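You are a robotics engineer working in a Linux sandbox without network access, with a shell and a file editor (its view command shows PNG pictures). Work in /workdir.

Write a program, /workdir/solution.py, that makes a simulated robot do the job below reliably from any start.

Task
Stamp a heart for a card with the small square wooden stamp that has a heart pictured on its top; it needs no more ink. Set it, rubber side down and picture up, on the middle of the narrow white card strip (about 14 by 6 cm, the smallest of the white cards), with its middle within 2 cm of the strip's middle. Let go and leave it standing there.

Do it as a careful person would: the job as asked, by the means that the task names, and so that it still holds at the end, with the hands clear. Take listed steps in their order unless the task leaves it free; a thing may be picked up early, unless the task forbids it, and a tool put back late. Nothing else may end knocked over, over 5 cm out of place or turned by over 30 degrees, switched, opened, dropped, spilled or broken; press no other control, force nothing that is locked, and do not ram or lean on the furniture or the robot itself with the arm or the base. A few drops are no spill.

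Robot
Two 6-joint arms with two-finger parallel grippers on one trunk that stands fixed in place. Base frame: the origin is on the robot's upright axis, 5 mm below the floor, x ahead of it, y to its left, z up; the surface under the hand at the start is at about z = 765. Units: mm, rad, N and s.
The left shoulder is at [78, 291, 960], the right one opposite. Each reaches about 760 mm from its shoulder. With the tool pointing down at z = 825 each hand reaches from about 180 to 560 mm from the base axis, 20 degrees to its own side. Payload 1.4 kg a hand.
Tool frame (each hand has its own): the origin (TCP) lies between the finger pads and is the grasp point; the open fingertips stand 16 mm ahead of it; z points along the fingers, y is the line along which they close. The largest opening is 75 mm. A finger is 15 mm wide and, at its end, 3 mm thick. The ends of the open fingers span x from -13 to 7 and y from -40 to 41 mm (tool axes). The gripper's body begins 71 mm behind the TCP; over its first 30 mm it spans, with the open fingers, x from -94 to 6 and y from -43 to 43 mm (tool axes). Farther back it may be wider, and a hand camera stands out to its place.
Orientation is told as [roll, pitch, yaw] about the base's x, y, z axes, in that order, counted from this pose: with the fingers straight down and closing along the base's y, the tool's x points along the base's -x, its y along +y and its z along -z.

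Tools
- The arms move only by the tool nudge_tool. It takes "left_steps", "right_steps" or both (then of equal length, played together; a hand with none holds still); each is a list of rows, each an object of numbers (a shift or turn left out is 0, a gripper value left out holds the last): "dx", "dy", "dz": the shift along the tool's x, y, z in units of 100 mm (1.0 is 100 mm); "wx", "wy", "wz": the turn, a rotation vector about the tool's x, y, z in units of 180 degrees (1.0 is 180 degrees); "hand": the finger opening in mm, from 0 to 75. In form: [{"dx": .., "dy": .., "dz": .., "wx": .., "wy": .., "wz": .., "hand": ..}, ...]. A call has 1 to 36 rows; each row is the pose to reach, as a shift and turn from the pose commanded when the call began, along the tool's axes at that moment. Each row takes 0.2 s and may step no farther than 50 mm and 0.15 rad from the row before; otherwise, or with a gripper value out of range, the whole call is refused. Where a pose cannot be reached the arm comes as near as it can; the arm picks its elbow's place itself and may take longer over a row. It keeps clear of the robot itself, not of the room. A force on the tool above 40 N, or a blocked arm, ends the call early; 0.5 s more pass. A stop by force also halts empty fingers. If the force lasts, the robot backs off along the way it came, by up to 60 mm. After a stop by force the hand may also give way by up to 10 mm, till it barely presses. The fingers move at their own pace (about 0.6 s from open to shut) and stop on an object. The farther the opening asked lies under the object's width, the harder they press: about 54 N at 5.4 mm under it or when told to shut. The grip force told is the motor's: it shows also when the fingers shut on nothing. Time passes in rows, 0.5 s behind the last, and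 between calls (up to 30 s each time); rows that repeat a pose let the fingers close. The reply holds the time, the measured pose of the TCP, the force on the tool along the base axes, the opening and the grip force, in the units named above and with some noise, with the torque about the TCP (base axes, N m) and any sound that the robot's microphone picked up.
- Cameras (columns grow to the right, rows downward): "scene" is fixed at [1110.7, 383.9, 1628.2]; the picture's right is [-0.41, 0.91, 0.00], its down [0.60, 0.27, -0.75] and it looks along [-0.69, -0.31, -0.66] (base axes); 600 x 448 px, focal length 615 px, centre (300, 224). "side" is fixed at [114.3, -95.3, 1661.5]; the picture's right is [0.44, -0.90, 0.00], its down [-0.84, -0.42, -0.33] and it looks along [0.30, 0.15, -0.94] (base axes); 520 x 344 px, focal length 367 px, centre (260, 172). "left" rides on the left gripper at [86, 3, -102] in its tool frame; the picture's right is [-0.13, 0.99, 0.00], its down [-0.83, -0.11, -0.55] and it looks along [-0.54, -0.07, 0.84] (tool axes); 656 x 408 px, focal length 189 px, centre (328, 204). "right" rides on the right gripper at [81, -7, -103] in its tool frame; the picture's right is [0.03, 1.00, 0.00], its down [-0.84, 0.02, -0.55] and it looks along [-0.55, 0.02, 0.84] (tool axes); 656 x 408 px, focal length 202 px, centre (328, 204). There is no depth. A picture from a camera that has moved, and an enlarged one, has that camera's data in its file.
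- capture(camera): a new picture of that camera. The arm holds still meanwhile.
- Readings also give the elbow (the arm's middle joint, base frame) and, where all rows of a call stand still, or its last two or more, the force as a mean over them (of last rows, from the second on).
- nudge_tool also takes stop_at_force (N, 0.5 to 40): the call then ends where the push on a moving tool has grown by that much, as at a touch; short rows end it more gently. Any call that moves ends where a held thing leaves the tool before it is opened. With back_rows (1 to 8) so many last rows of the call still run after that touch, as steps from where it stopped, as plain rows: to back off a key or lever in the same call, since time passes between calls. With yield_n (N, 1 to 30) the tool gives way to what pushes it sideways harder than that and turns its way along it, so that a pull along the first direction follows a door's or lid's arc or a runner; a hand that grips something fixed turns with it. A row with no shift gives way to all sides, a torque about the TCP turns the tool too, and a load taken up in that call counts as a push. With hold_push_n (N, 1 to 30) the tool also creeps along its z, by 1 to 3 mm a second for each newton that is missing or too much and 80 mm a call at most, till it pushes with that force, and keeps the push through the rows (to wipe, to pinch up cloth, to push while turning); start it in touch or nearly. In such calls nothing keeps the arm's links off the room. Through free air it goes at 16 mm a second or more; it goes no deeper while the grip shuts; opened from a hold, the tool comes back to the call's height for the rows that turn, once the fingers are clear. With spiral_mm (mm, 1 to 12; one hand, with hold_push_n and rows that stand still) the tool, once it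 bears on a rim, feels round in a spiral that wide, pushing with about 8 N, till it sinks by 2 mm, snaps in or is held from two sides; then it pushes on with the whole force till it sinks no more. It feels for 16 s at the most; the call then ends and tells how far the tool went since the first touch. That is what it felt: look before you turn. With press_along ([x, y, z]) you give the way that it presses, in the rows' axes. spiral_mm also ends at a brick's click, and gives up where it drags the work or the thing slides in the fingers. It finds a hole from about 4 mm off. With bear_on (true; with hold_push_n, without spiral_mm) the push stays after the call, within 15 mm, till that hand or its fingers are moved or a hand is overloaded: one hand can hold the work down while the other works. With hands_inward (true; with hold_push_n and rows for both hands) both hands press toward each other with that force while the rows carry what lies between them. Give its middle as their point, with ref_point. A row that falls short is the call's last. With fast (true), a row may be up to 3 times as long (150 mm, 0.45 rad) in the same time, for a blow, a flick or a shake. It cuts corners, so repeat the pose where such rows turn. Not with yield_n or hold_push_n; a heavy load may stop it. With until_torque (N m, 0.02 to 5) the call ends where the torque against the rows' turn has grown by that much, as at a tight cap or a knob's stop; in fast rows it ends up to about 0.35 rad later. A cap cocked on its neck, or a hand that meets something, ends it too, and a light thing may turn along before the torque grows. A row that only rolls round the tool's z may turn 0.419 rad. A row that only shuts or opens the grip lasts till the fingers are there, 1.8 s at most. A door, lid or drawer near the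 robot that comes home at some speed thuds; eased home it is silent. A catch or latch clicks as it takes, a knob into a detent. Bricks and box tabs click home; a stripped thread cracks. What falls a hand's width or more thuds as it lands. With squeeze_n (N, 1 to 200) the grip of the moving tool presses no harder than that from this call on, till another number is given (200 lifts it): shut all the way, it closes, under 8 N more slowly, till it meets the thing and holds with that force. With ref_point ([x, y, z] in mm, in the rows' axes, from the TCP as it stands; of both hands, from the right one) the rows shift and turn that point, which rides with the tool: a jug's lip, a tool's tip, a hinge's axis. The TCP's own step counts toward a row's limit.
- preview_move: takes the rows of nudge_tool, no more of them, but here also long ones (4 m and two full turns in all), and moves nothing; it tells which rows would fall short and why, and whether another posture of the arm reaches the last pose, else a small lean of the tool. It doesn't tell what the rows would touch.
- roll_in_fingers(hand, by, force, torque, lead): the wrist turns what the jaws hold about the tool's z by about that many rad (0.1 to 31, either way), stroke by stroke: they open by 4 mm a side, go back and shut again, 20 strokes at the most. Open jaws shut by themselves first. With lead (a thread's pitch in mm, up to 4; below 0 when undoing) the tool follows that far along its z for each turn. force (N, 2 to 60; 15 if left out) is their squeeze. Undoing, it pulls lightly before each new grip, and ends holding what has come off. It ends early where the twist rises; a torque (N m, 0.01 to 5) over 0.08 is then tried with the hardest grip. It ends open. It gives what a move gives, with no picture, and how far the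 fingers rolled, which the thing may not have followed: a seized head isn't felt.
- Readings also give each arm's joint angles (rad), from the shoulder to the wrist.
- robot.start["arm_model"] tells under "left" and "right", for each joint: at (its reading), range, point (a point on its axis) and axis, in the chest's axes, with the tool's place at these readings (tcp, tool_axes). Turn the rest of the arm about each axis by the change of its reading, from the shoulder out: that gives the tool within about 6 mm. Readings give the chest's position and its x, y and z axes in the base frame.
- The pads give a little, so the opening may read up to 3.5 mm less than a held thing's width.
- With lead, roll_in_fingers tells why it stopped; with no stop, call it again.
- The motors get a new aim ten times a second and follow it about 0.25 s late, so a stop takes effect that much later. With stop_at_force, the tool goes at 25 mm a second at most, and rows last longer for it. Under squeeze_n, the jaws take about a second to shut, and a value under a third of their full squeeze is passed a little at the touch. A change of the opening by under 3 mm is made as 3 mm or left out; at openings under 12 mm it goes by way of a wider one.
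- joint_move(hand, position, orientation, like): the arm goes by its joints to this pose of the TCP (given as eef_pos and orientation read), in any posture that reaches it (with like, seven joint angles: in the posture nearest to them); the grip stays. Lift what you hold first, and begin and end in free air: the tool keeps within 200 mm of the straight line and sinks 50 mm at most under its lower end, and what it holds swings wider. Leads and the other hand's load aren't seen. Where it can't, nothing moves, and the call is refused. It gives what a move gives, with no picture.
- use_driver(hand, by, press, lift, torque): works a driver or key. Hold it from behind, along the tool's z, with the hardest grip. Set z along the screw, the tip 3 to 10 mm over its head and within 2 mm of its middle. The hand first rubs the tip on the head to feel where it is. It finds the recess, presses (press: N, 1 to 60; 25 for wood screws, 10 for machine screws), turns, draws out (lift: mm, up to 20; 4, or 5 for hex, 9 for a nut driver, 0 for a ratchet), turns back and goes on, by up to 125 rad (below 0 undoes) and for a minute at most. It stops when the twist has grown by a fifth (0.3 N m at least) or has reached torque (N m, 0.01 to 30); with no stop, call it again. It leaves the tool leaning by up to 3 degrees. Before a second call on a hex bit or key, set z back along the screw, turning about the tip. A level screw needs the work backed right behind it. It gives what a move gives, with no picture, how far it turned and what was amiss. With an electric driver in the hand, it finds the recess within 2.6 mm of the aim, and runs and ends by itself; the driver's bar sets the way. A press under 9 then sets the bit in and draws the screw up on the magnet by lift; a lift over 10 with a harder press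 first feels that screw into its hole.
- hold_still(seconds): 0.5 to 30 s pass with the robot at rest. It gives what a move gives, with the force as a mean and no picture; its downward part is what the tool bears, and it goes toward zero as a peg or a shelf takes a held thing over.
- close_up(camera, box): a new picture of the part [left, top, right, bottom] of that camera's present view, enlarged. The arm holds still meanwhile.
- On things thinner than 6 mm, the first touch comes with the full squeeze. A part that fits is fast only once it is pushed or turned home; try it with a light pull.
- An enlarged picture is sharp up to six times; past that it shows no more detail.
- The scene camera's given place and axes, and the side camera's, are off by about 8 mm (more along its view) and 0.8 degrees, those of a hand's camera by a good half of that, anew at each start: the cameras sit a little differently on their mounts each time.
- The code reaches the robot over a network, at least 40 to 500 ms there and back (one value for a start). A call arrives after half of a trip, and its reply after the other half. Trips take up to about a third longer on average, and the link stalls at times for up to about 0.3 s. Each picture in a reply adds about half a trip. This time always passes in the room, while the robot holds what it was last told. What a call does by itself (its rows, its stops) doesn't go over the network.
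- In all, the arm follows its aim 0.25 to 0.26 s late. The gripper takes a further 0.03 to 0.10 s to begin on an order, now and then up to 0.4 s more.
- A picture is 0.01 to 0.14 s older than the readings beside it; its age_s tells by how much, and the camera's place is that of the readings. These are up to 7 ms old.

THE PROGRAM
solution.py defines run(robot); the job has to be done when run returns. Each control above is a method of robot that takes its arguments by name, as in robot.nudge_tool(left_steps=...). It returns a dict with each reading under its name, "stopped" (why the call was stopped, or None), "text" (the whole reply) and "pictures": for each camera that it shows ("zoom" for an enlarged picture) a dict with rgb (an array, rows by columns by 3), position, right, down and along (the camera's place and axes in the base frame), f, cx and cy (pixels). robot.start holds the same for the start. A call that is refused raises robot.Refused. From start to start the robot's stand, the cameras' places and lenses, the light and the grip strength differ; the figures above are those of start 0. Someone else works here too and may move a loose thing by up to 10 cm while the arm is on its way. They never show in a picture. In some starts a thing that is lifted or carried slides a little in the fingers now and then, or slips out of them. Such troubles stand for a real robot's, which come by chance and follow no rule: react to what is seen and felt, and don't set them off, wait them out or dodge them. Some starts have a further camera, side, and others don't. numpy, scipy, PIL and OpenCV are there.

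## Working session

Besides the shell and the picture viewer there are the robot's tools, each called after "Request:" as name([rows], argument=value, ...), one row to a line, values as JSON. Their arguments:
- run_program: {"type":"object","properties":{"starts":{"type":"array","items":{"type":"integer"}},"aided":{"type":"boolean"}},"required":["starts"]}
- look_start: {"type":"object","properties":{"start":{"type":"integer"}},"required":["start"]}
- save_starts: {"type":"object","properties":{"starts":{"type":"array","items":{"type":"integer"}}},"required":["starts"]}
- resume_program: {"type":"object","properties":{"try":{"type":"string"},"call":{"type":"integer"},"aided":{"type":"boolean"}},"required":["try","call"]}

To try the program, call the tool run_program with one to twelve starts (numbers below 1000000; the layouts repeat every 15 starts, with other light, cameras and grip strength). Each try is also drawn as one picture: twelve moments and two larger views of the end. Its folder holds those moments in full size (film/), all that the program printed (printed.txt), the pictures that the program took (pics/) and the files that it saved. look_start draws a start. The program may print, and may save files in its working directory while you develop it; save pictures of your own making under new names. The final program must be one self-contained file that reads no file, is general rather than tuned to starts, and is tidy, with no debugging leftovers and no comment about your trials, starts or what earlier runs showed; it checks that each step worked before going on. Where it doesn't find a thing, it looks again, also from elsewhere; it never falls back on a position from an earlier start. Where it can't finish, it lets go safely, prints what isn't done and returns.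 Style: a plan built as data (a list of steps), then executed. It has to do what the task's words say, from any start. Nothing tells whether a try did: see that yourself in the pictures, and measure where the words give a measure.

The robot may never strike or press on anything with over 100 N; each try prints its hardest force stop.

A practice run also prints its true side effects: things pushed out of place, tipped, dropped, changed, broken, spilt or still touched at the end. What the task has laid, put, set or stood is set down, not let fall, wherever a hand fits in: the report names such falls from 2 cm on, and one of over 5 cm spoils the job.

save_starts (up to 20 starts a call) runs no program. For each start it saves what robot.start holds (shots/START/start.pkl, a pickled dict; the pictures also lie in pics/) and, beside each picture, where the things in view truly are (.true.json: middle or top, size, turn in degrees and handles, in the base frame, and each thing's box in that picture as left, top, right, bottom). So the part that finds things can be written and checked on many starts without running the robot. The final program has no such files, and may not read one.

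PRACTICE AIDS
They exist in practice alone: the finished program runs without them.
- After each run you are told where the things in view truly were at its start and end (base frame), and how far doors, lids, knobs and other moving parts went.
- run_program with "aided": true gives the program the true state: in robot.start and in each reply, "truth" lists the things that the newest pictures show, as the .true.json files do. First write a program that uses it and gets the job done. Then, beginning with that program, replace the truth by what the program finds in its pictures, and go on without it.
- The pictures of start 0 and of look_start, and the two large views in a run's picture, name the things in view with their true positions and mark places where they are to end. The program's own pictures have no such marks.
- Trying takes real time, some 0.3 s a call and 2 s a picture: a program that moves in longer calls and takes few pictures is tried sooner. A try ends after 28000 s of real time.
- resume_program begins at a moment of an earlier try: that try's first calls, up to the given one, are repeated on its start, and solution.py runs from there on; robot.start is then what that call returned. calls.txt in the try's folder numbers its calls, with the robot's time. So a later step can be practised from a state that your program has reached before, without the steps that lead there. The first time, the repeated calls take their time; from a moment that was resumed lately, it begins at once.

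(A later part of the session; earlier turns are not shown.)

Request:
run_program(starts=[3000,3001,3002,3003,3004,3005,3013,3014])

```text
start 3000: the program ran to its end; ended at 51 s after 50 calls; force stops 0; side effects: none; picture: runs/015_start3000/film.png
truly, at the start (base frame, mm): wooden heart stamp middle [316.0, -21.0, 794.0], turned -96.0 degrees; white card strip middle [599.0, 63.0, 770.0], its own corners [[580.0, 136.0, 770.0], [561.0, -2.0, 770.0], [618.0, -10.0, 770.0], [637.0, 128.0, 771.0]], 100% lying open; black ink pad middle [316.0, -21.0, 774.0], turned -96.0 degrees; long acrylic block middle [441.0, -330.0, 776.0], turned -101.0 degrees; poppy field cling stamp middle [440.0, -330.0, 767.0], turned 79.0 degrees; grid paper middle [583.0, 67.0, 768.0], its own corners [[469.0, 298.0, 768.0], [420.0, -131.0, 768.0], [697.0, -163.0, 768.0], [747.0, 266.0, 768.0]], 100% lying open; folded white card base middle [604.0, 89.0, 769.0], its own corners [[562.0, 165.0, 770.0], [545.0, 26.0, 770.0], [545.0, 26.0, 768.0], [561.0, 165.0, 768.0]], 52% lying open; poppy stamp case lid middle [669.0, 261.0, 782.0], turned to -0.0 degrees (shut 0.0, open 184.0); poppy stamp case middle [668.0, 264.0, 775.0], turned -86.0 degrees; black cutting mat middle [645.0, 56.0, 766.0], turned -97.0 degrees; black ink pad lid middle [635.0, -304.0, 771.0], turned -98.0 degrees
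truly, at the end (base frame, mm): wooden heart stamp middle [600.0, 68.0, 781.0], turned -23.0 degrees; white card strip middle [599.0, 63.0, 770.0], its own corners [[580.0, 136.0, 770.0], [561.0, -2.0, 770.0], [618.0, -10.0, 770.0], [637.0, 128.0, 771.0]], 100% lying open; grid paper middle [583.0, 67.0, 768.0], its own corners [[469.0, 298.0, 768.0], [420.0, -131.0, 768.0], [697.0, -163.0, 768.0], [747.0, 266.0, 768.0]], 100% lying open; folded white card base middle [604.0, 89.0, 769.0], its own corners [[562.0, 165.0, 770.0], [545.0, 26.0, 770.0], [545.0, 26.0, 768.0], [561.0, 165.0, 768.0]], 52% lying open; black cutting mat middle [645.0, 56.0, 766.0], turned -97.0 degrees; dragonfly cling stamp middle [610.0, 215.0, 772.0], turned -86.0 degrees; poppy stamp case lid middle [669.0, 261.0, 782.0], turned to -0.0 degrees (shut 0.0, open 184.0); poppy stamp case middle [668.0, 264.0, 775.0], turned -86.0 degrees; black ink pad middle [314.0, -20.0, 774.0], turned -97.0 degrees; long acrylic block middle [441.0, -330.0, 776.0], turned -101.0 degrees; poppy field cling stamp middle [440.0, -330.0, 767.0], turned 79.0 degrees; stamp cleaner spray trigger middle [366.0, -630.0, 945.0], turned to -0.0 degrees (shut 0.0, open 20.0); stamp scrub pad middle [432.0, -523.0, 772.0], turned -54.0 degrees; stamp cleaner spray middle [390.0, -648.0, 877.0], turned -36.0 degrees; plywood gift tag middle [724.0, 426.0, 767.0], turned -3.0 degrees; sponge middle [624.0, -465.0, 781.0]
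truly, parts that move: poppy stamp case lid turns from 0 (shut) to 184 (open) degrees: -0 at the start, -0 to -0 on the way, -0 at the end; stamp cleaner spray trigger turns from 0 (shut) to 20 (open) degrees: -0 at the start, -0 to -0 on the way, -0 at the end
The stamp stands 6.0 mm from the middle of the strip.

start 3001: the program ran to its end; ended at 62 s after 51 calls; force stops 0; side effects: none; picture: runs/015_start3001/film.png
truly, at the start (base frame, mm): wooden heart stamp middle [299.0, 50.0, 798.0], turned -84.0 degrees; white card strip middle [558.0, 194.0, 774.0], its own corners [[524.0, 261.0, 774.0], [535.0, 122.0, 774.0], [592.0, 126.0, 774.0], [580.0, 266.0, 775.0]], 100% lying open; black ink pad middle [299.0, 50.0, 778.0], turned -84.0 degrees; poppy stamp case lid middle [583.0, 402.0, 786.0], turned to -0.0 degrees (shut 0.0, open 184.0); grid paper middle [541.0, 194.0, 772.0], its own corners [[380.0, 394.0, 772.0], [425.0, -35.0, 772.0], [703.0, -6.0, 772.0], [658.0, 423.0, 772.0]], 100% lying open; folded white card base middle [557.0, 220.0, 773.0], its own corners [[499.0, 285.0, 774.0], [513.0, 146.0, 774.0], [513.0, 146.0, 772.0], [499.0, 285.0, 772.0]], 52% lying open; poppy stamp case middle [582.0, 405.0, 779.0], turned -73.0 degrees; long acrylic block middle [503.0, -227.0, 781.0], turned -134.0 degrees; poppy field cling stamp middle [502.0, -227.0, 771.0], turned 46.0 degrees; black cutting mat middle [604.0, 196.0, 770.0], turned -84.0 degrees; plywood gift tag middle [594.0, 583.0, 771.0], turned 25.0 degrees; plate of the stamping platform middle [426.0, 707.0, 784.0], turned to -0.2 degrees (shut 0.0, open 108.0); butterfly cling stamp middle [430.0, 708.0, 779.0], turned 96.0 degrees; stamping platform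 middle [438.0, 708.0, 779.0], turned -84.0 degrees
truly, at the end (base frame, mm): wooden heart stamp middle [560.0, 194.0, 785.0], turned 5.0 degrees; white card strip middle [558.0, 194.0, 774.0], its own corners [[524.0, 261.0, 775.0], [535.0, 122.0, 774.0], [592.0, 126.0, 774.0], [581.0, 266.0, 775.0]], 100% lying open; grid paper middle [541.0, 194.0, 772.0], its own corners [[380.0, 394.0, 772.0], [425.0, -35.0, 772.0], [703.0, -6.0, 772.0], [658.0, 423.0, 772.0]], 100% lying open; folded white card base middle [557.0, 220.0, 773.0], its own corners [[499.0, 285.0, 774.0], [513.0, 146.0, 774.0], [513.0, 146.0, 772.0], [499.0, 285.0, 772.0]], 52% lying open; black cutting mat middle [604.0, 196.0, 770.0], turned -84.0 degrees; dragonfly cling stamp middle [536.0, 345.0, 776.0], turned -73.0 degrees; poppy stamp case lid middle [583.0, 402.0, 786.0], turned to -0.0 degrees (shut 0.0, open 184.0); poppy stamp case middle [582.0, 405.0, 779.0], turned -73.0 degrees; black ink pad middle [298.0, 50.0, 778.0], turned -84.0 degrees; stamp cleaner spray trigger middle [481.0, -534.0, 949.0], turned to -0.0 degrees (shut 0.0, open 20.0); stamp scrub pad middle [524.0, -412.0, 776.0], turned -95.0 degrees; long acrylic block middle [503.0, -227.0, 781.0], turned -134.0 degrees; stamp cleaner spray middle [509.0, -546.0, 881.0], turned -24.0 degrees; poppy field cling stamp middle [502.0, -227.0, 771.0], turned 46.0 degrees; plywood gift tag middle [594.0, 583.0, 771.0], turned 25.0 degrees; wooden fern stamp middle [894.0, 185.0, 780.0], turned -99.0 degrees
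truly, parts that move: poppy stamp case lid turns from 0 (shut) to 184 (open) degrees: -0 at the start, -0 to -0 on the way, -0 at the end; plate of the stamping platform turns from 0 (shut) to 108 (open) degrees: -0.2 at the start, -0.2 to -0.2 on the way, -0.2 at the end; stamp cleaner spray trigger turns from 0 (shut) to 20 (open) degrees: -0 at the start, -0 to -0 on the way, -0 at the end
The stamp stands 3.4 mm from the middle of the strip.

start 3002: the program ran to its end; ended at 55 s after 51 calls; force stops 0; side effects: none; picture: runs/015_start3002/film.png
truly, at the start (base frame, mm): wooden heart stamp middle [326.0, -61.0, 797.0], turned -91.0 degrees; white card strip middle [600.0, 50.0, 772.0], its own corners [[574.0, 121.0, 773.0], [569.0, -19.0, 773.0], [626.0, -21.0, 773.0], [631.0, 118.0, 773.0]], 100% lying open; black ink pad middle [326.0, -61.0, 776.0], turned -91.0 degrees; grid paper middle [584.0, 52.0, 771.0], its own corners [[448.0, 271.0, 771.0], [440.0, -161.0, 771.0], [719.0, -166.0, 771.0], [727.0, 266.0, 771.0]], 100% lying open; folded white card base middle [602.0, 76.0, 771.0], its own corners [[553.0, 147.0, 772.0], [550.0, 8.0, 772.0], [550.0, 8.0, 771.0], [553.0, 147.0, 771.0]], 52% lying open; long acrylic block middle [493.0, -361.0, 779.0], turned -56.0 degrees; poppy field cling stamp middle [493.0, -361.0, 769.0], turned 124.0 degrees; black cutting mat middle [646.0, 47.0, 769.0], turned -91.0 degrees; poppy stamp case lid middle [650.0, 254.0, 784.0], turned to -0.0 degrees (shut 0.0, open 184.0); poppy stamp case middle [649.0, 257.0, 777.0], turned -80.0 degrees
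truly, at the end (base frame, mm): wooden heart stamp middle [600.0, 56.0, 784.0], turned -24.0 degrees; white card strip middle [600.0, 50.0, 772.0], its own corners [[574.0, 121.0, 773.0], [569.0, -19.0, 773.0], [626.0, -21.0, 773.0], [631.0, 118.0, 773.0]], 100% lying open; grid paper middle [584.0, 52.0, 771.0], its own corners [[448.0, 271.0, 771.0], [440.0, -161.0, 771.0], [719.0, -166.0, 771.0], [727.0, 266.0, 771.0]], 100% lying open; folded white card base middle [602.0, 76.0, 771.0], its own corners [[553.0, 147.0, 772.0], [550.0, 8.0, 772.0], [550.0, 8.0, 771.0], [553.0, 147.0, 771.0]], 52% lying open; black cutting mat middle [646.0, 47.0, 769.0], turned -91.0 degrees; dragonfly cling stamp middle [596.0, 203.0, 774.0], turned -80.0 degrees; poppy stamp case lid middle [650.0, 254.0, 784.0], turned to -0.0 degrees (shut 0.0, open 184.0); poppy stamp case middle [649.0, 257.0, 777.0], turned -80.0 degrees; black ink pad middle [325.0, -61.0, 776.0], turned -91.0 degrees; long acrylic block middle [493.0, -361.0, 779.0], turned -56.0 degrees; poppy field cling stamp middle [493.0, -361.0, 769.0], turned 124.0 degrees; stamp cleaner spray trigger middle [435.0, -663.0, 948.0], turned to -0.0 degrees (shut 0.0, open 20.0); stamp scrub pad middle [479.0, -544.0, 775.0], turned -50.0 degrees; plywood gift tag middle [676.0, 418.0, 769.0], turned 3.0 degrees; stamp cleaner spray middle [461.0, -678.0, 880.0], turned -31.0 degrees; wooden star stamp middle [940.0, 84.0, 779.0], turned -131.0 degrees
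truly, parts that move: poppy stamp case lid turns from 0 (shut) to 184 (open) degrees: -0 at the start, -0 to -0 on the way, -0 at the end; stamp cleaner spray trigger turns from 0 (shut) to 20 (open) degrees: -0 at the start, -0 to -0 on the way, -0 at the end
The stamp stands 10.4 mm from the middle of the strip.

start 3003: the program ran to its end; ended at 56 s after 51 calls; force stops 0; side effects: none; picture: runs/015_start3003/film.png
truly, at the start (base frame, mm): wooden heart stamp middle [319.0, -10.0, 780.0], turned -94.0 degrees; white card strip middle [599.0, 85.0, 756.0], its own corners [[577.0, 157.0, 756.0], [564.0, 18.0, 756.0], [621.0, 12.0, 756.0], [634.0, 151.0, 757.0]], 100% lying open; black ink pad middle [319.0, -10.0, 760.0], turned -94.0 degrees; long acrylic block middle [469.0, -316.0, 763.0], turned -30.0 degrees; grid paper middle [583.0, 88.0, 754.0], its own corners [[460.0, 314.0, 754.0], [427.0, -117.0, 754.0], [706.0, -138.0, 754.0], [739.0, 293.0, 754.0]], 100% lying open; poppy field cling stamp middle [469.0, -316.0, 753.0], turned 150.0 degrees; folded white card base middle [603.0, 111.0, 755.0], its own corners [[557.0, 185.0, 756.0], [546.0, 45.0, 756.0], [546.0, 46.0, 754.0], [557.0, 185.0, 754.0]], 52% lying open; poppy stamp case lid middle [661.0, 285.0, 768.0], turned to -0.0 degrees (shut 0.0, open 184.0); black cutting mat middle [645.0, 79.0, 752.0], turned -94.0 degrees; poppy stamp case middle [660.0, 288.0, 761.0], turned -83.0 degrees; black ink pad lid middle [650.0, -283.0, 757.0], turned -83.0 degrees; sponge middle [591.0, -399.0, 767.0]
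truly, at the end (base frame, mm): wooden heart stamp middle [602.0, 86.0, 767.0], turned -4.0 degrees; white card strip middle [599.0, 85.0, 756.0], its own corners [[578.0, 158.0, 757.0], [563.0, 19.0, 756.0], [620.0, 13.0, 756.0], [634.0, 152.0, 757.0]], 100% lying open; grid paper middle [583.0, 88.0, 754.0], its own corners [[460.0, 314.0, 754.0], [427.0, -116.0, 754.0], [706.0, -137.0, 754.0], [739.0, 293.0, 754.0]], 100% lying open; folded white card base middle [603.0, 111.0, 755.0], its own corners [[557.0, 185.0, 756.0], [546.0, 46.0, 756.0], [546.0, 46.0, 754.0], [557.0, 185.0, 754.0]], 52% lying open; black cutting mat middle [645.0, 79.0, 752.0], turned -94.0 degrees; dragonfly cling stamp middle [604.0, 238.0, 758.0], turned -83.0 degrees; poppy stamp case lid middle [661.0, 285.0, 768.0], turned to -0.0 degrees (shut 0.0, open 184.0); poppy stamp case middle [661.0, 288.0, 761.0], turned -83.0 degrees; black ink pad middle [318.0, -10.0, 760.0], turned -94.0 degrees; stamp cleaner spray trigger middle [392.0, -617.0, 931.0], turned to -0.0 degrees (shut 0.0, open 20.0); long acrylic block middle [469.0, -316.0, 763.0], turned -30.0 degrees; poppy field cling stamp middle [469.0, -316.0, 753.0], turned 150.0 degrees; stamp scrub pad middle [445.0, -507.0, 758.0], turned -113.0 degrees; stamp cleaner spray middle [418.0, -634.0, 863.0], turned -34.0 degrees; sponge middle [591.0, -399.0, 767.0]; plywood gift tag middle [709.0, 452.0, 753.0], turned -1.0 degrees
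truly, parts that move: poppy stamp case lid turns from 0 (shut) to 184 (open) degrees: -0 at the start, -0 to -0 on the way, -0 at the end; stamp cleaner spray trigger turns from 0 (shut) to 20 (open) degrees: -0 at the start, -0 to -0 on the way, -0 at the end
The stamp stands 1.7 mm from the middle of the strip.

start 3004: the program ran to its end; ended at 70 s after 51 calls; force stops 0; side effects: none; picture: runs/015_start3004/film.png
truly, at the start (base frame, mm): wooden heart stamp middle [343.0, 1.0, 784.0], turned -86.0 degrees; white card strip middle [608.0, 133.0, 760.0], its own corners [[577.0, 201.0, 760.0], [582.0, 62.0, 760.0], [639.0, 64.0, 760.0], [634.0, 204.0, 760.0]], 100% lying open; black ink pad middle [343.0, 1.0, 764.0], turned -86.0 degrees; grid paper middle [591.0, 134.0, 758.0], its own corners [[439.0, 341.0, 758.0], [465.0, -90.0, 758.0], [744.0, -73.0, 758.0], [718.0, 358.0, 758.0]], 100% lying open; folded white card base middle [608.0, 159.0, 759.0], its own corners [[553.0, 226.0, 759.0], [561.0, 87.0, 759.0], [561.0, 87.0, 758.0], [553.0, 226.0, 758.0]], 52% lying open; long acrylic block middle [529.0, -285.0, 766.0], turned -121.0 degrees; poppy field cling stamp middle [528.0, -285.0, 756.0], turned 59.0 degrees; black cutting mat middle [654.0, 133.0, 756.0], turned -87.0 degrees; poppy stamp case lid middle [642.0, 340.0, 772.0], turned to -0.0 degrees (shut 0.0, open 184.0); poppy stamp case middle [641.0, 343.0, 764.0], turned -76.0 degrees
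truly, at the end (base frame, mm): wooden heart stamp middle [612.0, 133.0, 771.0], turned 3.0 degrees; white card strip middle [608.0, 133.0, 760.0], its own corners [[577.0, 201.0, 760.0], [582.0, 62.0, 760.0], [639.0, 64.0, 760.0], [634.0, 204.0, 760.0]], 100% lying open; grid paper middle [591.0, 134.0, 758.0], its own corners [[439.0, 341.0, 758.0], [465.0, -90.0, 758.0], [744.0, -73.0, 758.0], [718.0, 358.0, 758.0]], 100% lying open; folded white card base middle [608.0, 159.0, 759.0], its own corners [[553.0, 226.0, 759.0], [561.0, 87.0, 759.0], [561.0, 87.0, 758.0], [553.0, 226.0, 758.0]], 52% lying open; black cutting mat middle [654.0, 133.0, 756.0], turned -87.0 degrees; dragonfly cling stamp middle [592.0, 285.0, 761.0], turned -76.0 degrees; poppy stamp case lid middle [642.0, 340.0, 772.0], turned to -0.0 degrees (shut 0.0, open 184.0); poppy stamp case middle [641.0, 343.0, 764.0], turned -76.0 degrees; black ink pad middle [343.0, 1.0, 764.0], turned -86.0 degrees; stamp cleaner spray trigger middle [499.0, -591.0, 935.0], turned to -0.0 degrees (shut 0.0, open 20.0); long acrylic block middle [529.0, -285.0, 766.0], turned -121.0 degrees; poppy field cling stamp middle [528.0, -285.0, 756.0], turned 59.0 degrees; stamp scrub pad middle [537.0, -481.0, 762.0], turned -33.0 degrees; stamp cleaner spray middle [526.0, -604.0, 867.0], turned -26.0 degrees; plywood gift tag middle [667.0, 512.0, 757.0], turned 7.0 degrees; wooden star stamp middle [950.0, 176.0, 766.0], turned -61.0 degrees
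truly, parts that move: poppy stamp case lid turns from 0 (shut) to 184 (open) degrees: -0 at the start, -0 to -0 on the way, -0 at the end; stamp cleaner spray trigger turns from 0 (shut) to 20 (open) degrees: -0 at the start, -0 to -0 on the way, -0 at the end
The stamp stands 7.9 mm from the middle of the strip.

start 3005: the program ran to its end; ended at 69 s after 56 calls; force stops 0; side effects: none; picture: runs/015_start3005/film.png
truly, at the start (base frame, mm): wooden heart stamp middle [365.0, 20.0, 783.0], turned -91.0 degrees; white card strip middle [640.0, 129.0, 758.0], its own corners [[615.0, 200.0, 759.0], [609.0, 61.0, 758.0], [666.0, 58.0, 759.0], [672.0, 198.0, 759.0]], 100% lying open; black ink pad middle [365.0, 20.0, 762.0], turned -91.0 degrees; grid paper middle [624.0, 132.0, 756.0], its own corners [[489.0, 351.0, 756.0], [479.0, -81.0, 756.0], [758.0, -87.0, 756.0], [769.0, 344.0, 756.0]], 100% lying open; long acrylic block middle [530.0, -271.0, 765.0], turned -41.0 degrees; poppy field cling stamp middle [530.0, -272.0, 755.0], turned 139.0 degrees; folded white card base middle [643.0, 156.0, 757.0], its own corners [[593.0, 227.0, 758.0], [590.0, 87.0, 758.0], [590.0, 87.0, 757.0], [593.0, 227.0, 757.0]], 52% lying open; black cutting mat middle [686.0, 126.0, 755.0], turned -91.0 degrees; poppy stamp case lid middle [691.0, 333.0, 770.0], turned to -0.0 degrees (shut 0.0, open 184.0); poppy stamp case middle [691.0, 336.0, 763.0], turned -80.0 degrees
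truly, at the end (base frame, mm): wooden heart stamp middle [643.0, 130.0, 770.0], turned -110.0 degrees; white card strip middle [640.0, 129.0, 758.0], its own corners [[615.0, 200.0, 759.0], [608.0, 60.0, 759.0], [666.0, 58.0, 759.0], [672.0, 197.0, 759.0]], 100% lying open; grid paper middle [624.0, 132.0, 756.0], its own corners [[489.0, 351.0, 756.0], [479.0, -81.0, 756.0], [758.0, -87.0, 756.0], [769.0, 344.0, 756.0]], 100% lying open; folded white card base middle [643.0, 156.0, 757.0], its own corners [[593.0, 227.0, 758.0], [590.0, 87.0, 758.0], [589.0, 87.0, 757.0], [593.0, 227.0, 757.0]], 52% lying open; black cutting mat middle [686.0, 126.0, 755.0], turned -91.0 degrees; dragonfly cling stamp middle [637.0, 282.0, 760.0], turned -80.0 degrees; poppy stamp case lid middle [691.0, 333.0, 770.0], turned to -0.0 degrees (shut 0.0, open 184.0); poppy stamp case middle [691.0, 336.0, 763.0], turned -80.0 degrees; black ink pad middle [365.0, 19.0, 762.0], turned -91.0 degrees; stamp cleaner spray trigger middle [471.0, -583.0, 934.0], turned to -0.0 degrees (shut 0.0, open 20.0); long acrylic block middle [530.0, -271.0, 765.0], turned -41.0 degrees; poppy field cling stamp middle [530.0, -272.0, 755.0], turned 139.0 degrees; stamp scrub pad middle [529.0, -458.0, 761.0], turned -106.0 degrees; stamp cleaner spray middle [497.0, -598.0, 866.0], turned -31.0 degrees; plywood gift tag middle [713.0, 506.0, 755.0], turned 10.0 degrees; black ink pad lid middle [712.0, -236.0, 760.0], turned -86.0 degrees
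truly, parts that move: poppy stamp case lid turns from 0 (shut) to 184 (open) degrees: -0 at the start, -0 to -0 on the way, -0 at the end; stamp cleaner spray trigger turns from 0 (shut) to 20 (open) degrees: -0 at the start, -0 to -0 on the way, -0 at the end
The stamp stands 4.1 mm from the middle of the strip.

start 3013: the program ran to its end; ended at 54 s after 57 calls; force stops 0; side effects: none; picture: runs/015_start3013/film.png
truly, at the start (base frame, mm): wooden heart stamp middle [355.0, -6.0, 798.0], turned -95.0 degrees; white card strip middle [636.0, 86.0, 774.0], its own corners [[615.0, 158.0, 775.0], [601.0, 19.0, 774.0], [657.0, 13.0, 775.0], [672.0, 152.0, 775.0]], 100% lying open; black ink pad middle [355.0, -6.0, 778.0], turned -95.0 degrees; grid paper middle [620.0, 90.0, 772.0], its own corners [[500.0, 317.0, 772.0], [463.0, -113.0, 772.0], [741.0, -138.0, 772.0], [778.0, 293.0, 772.0]], 100% lying open; dragonfly cling stamp middle [643.0, 239.0, 776.0], turned -84.0 degrees; folded white card base middle [641.0, 112.0, 773.0], its own corners [[596.0, 186.0, 774.0], [583.0, 47.0, 774.0], [583.0, 47.0, 773.0], [596.0, 186.0, 773.0]], 52% lying open; long acrylic block middle [496.0, -304.0, 781.0], turned -89.0 degrees; poppy field cling stamp middle [496.0, -304.0, 771.0], turned 91.0 degrees; black cutting mat middle [682.0, 80.0, 771.0], turned -95.0 degrees; poppy stamp case lid middle [700.0, 286.0, 786.0], turned to -0.0 degrees (shut 0.0, open 184.0); poppy stamp case middle [700.0, 289.0, 779.0], turned -84.0 degrees
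truly, at the end (base frame, mm): wooden heart stamp middle [636.0, 88.0, 785.0], turned -102.0 degrees; white card strip middle [635.0, 87.0, 774.0], its own corners [[615.0, 159.0, 775.0], [599.0, 21.0, 774.0], [655.0, 14.0, 775.0], [672.0, 153.0, 775.0]], 100% lying open; grid paper middle [620.0, 90.0, 772.0], its own corners [[500.0, 317.0, 772.0], [462.0, -113.0, 772.0], [741.0, -138.0, 772.0], [778.0, 293.0, 772.0]], 100% lying open; folded white card base middle [641.0, 112.0, 773.0], its own corners [[596.0, 187.0, 774.0], [583.0, 48.0, 774.0], [583.0, 48.0, 773.0], [596.0, 187.0, 773.0]], 52% lying open; black cutting mat middle [682.0, 80.0, 771.0], turned -95.0 degrees; dragonfly cling stamp middle [643.0, 239.0, 776.0], turned -84.0 degrees; poppy stamp case lid middle [700.0, 286.0, 786.0], turned to -0.0 degrees (shut 0.0, open 184.0); poppy stamp case middle [700.0, 289.0, 779.0], turned -84.0 degrees; black ink pad middle [355.0, -6.0, 778.0], turned -95.0 degrees; stamp cleaner spray trigger middle [423.0, -614.0, 949.0], turned to -0.0 degrees (shut 0.0, open 20.0); long acrylic block middle [496.0, -304.0, 781.0], turned -89.0 degrees; poppy field cling stamp middle [496.0, -304.0, 771.0], turned 91.0 degrees; stamp scrub pad middle [481.0, -487.0, 777.0], turned -75.0 degrees; stamp cleaner spray middle [448.0, -631.0, 881.0], turned -35.0 degrees; plywood gift tag middle [730.0, 454.0, 771.0], turned -1.0 degrees; sponge middle [621.0, -401.0, 785.0]
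truly, parts that move: poppy stamp case lid turns from 0 (shut) to 184 (open) degrees: -0 at the start, -0 to -0 on the way, -0 at the end; stamp cleaner spray trigger turns from 0 (shut) to 20 (open) degrees: -0 at the start, -0 to -0 on the way, -0 at the end
The stamp stands 3.1 mm from the middle of the strip.

start 3014: the program ran to its end; ended at 61 s after 58 calls; force stops 0; side effects: none; picture: runs/015_start3014/film.png
truly, at the start (base frame, mm): wooden heart stamp middle [353.0, -6.0, 798.0], turned -95.0 degrees; white card strip middle [634.0, 84.0, 774.0], its own corners [[614.0, 157.0, 774.0], [598.0, 18.0, 774.0], [655.0, 12.0, 774.0], [671.0, 150.0, 775.0]], 100% lying open; black ink pad middle [353.0, -6.0, 778.0], turned -95.0 degrees; grid paper middle [618.0, 88.0, 772.0], its own corners [[499.0, 316.0, 772.0], [459.0, -114.0, 772.0], [737.0, -140.0, 772.0], [778.0, 290.0, 772.0]], 100% lying open; long acrylic block middle [481.0, -298.0, 781.0], turned -141.0 degrees; poppy field cling stamp middle [481.0, -298.0, 771.0], turned 39.0 degrees; folded white card base middle [639.0, 111.0, 773.0], its own corners [[594.0, 185.0, 774.0], [581.0, 46.0, 774.0], [581.0, 46.0, 772.0], [594.0, 185.0, 772.0]], 52% lying open; black cutting mat middle [680.0, 78.0, 770.0], turned -95.0 degrees
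truly, at the end (base frame, mm): wooden heart stamp middle [636.0, 83.0, 785.0], turned -107.0 degrees; white card strip middle [635.0, 84.0, 774.0], its own corners [[615.0, 157.0, 775.0], [598.0, 18.0, 774.0], [655.0, 11.0, 774.0], [671.0, 150.0, 775.0]], 100% lying open; grid paper middle [619.0, 88.0, 772.0], its own corners [[499.0, 316.0, 772.0], [460.0, -114.0, 772.0], [738.0, -140.0, 772.0], [778.0, 290.0, 772.0]], 100% lying open; folded white card base middle [639.0, 110.0, 773.0], its own corners [[595.0, 185.0, 774.0], [581.0, 46.0, 774.0], [581.0, 46.0, 772.0], [595.0, 185.0, 772.0]], 52% lying open; black cutting mat middle [680.0, 78.0, 770.0], turned -95.0 degrees; dragonfly cling stamp middle [642.0, 237.0, 776.0], turned -84.0 degrees; poppy stamp case lid middle [700.0, 284.0, 786.0], turned to -0.0 degrees (shut 0.0, open 184.0); poppy stamp case middle [699.0, 287.0, 779.0], turned -84.0 degrees; black ink pad middle [353.0, -6.0, 778.0], turned -95.0 degrees; stamp cleaner spray trigger middle [415.0, -614.0, 949.0], turned to -0.0 degrees (shut 0.0, open 20.0); long acrylic block middle [481.0, -298.0, 781.0], turned -141.0 degrees; poppy field cling stamp middle [481.0, -298.0, 771.0], turned 39.0 degrees; stamp scrub pad middle [470.0, -488.0, 776.0], turned -52.0 degrees; stamp cleaner spray middle [440.0, -631.0, 881.0], turned -35.0 degrees; plywood gift tag middle [730.0, 449.0, 771.0], turned 16.0 degrees; wooden fern stamp middle [968.0, 9.0, 780.0], turned -112.0 degrees
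truly, parts that move: stamp cleaner spray trigger turns from 0 (shut) to 20 (open) degrees: -0 at the start, -0 to -0 on the way, -0 at the end; poppy stamp case lid turns from 0 (shut) to 184 (open) degrees: -0 at the start, -0 to -0 on the way, -0 at the end
The stamp stands 4.4 mm from the middle of the strip.
```

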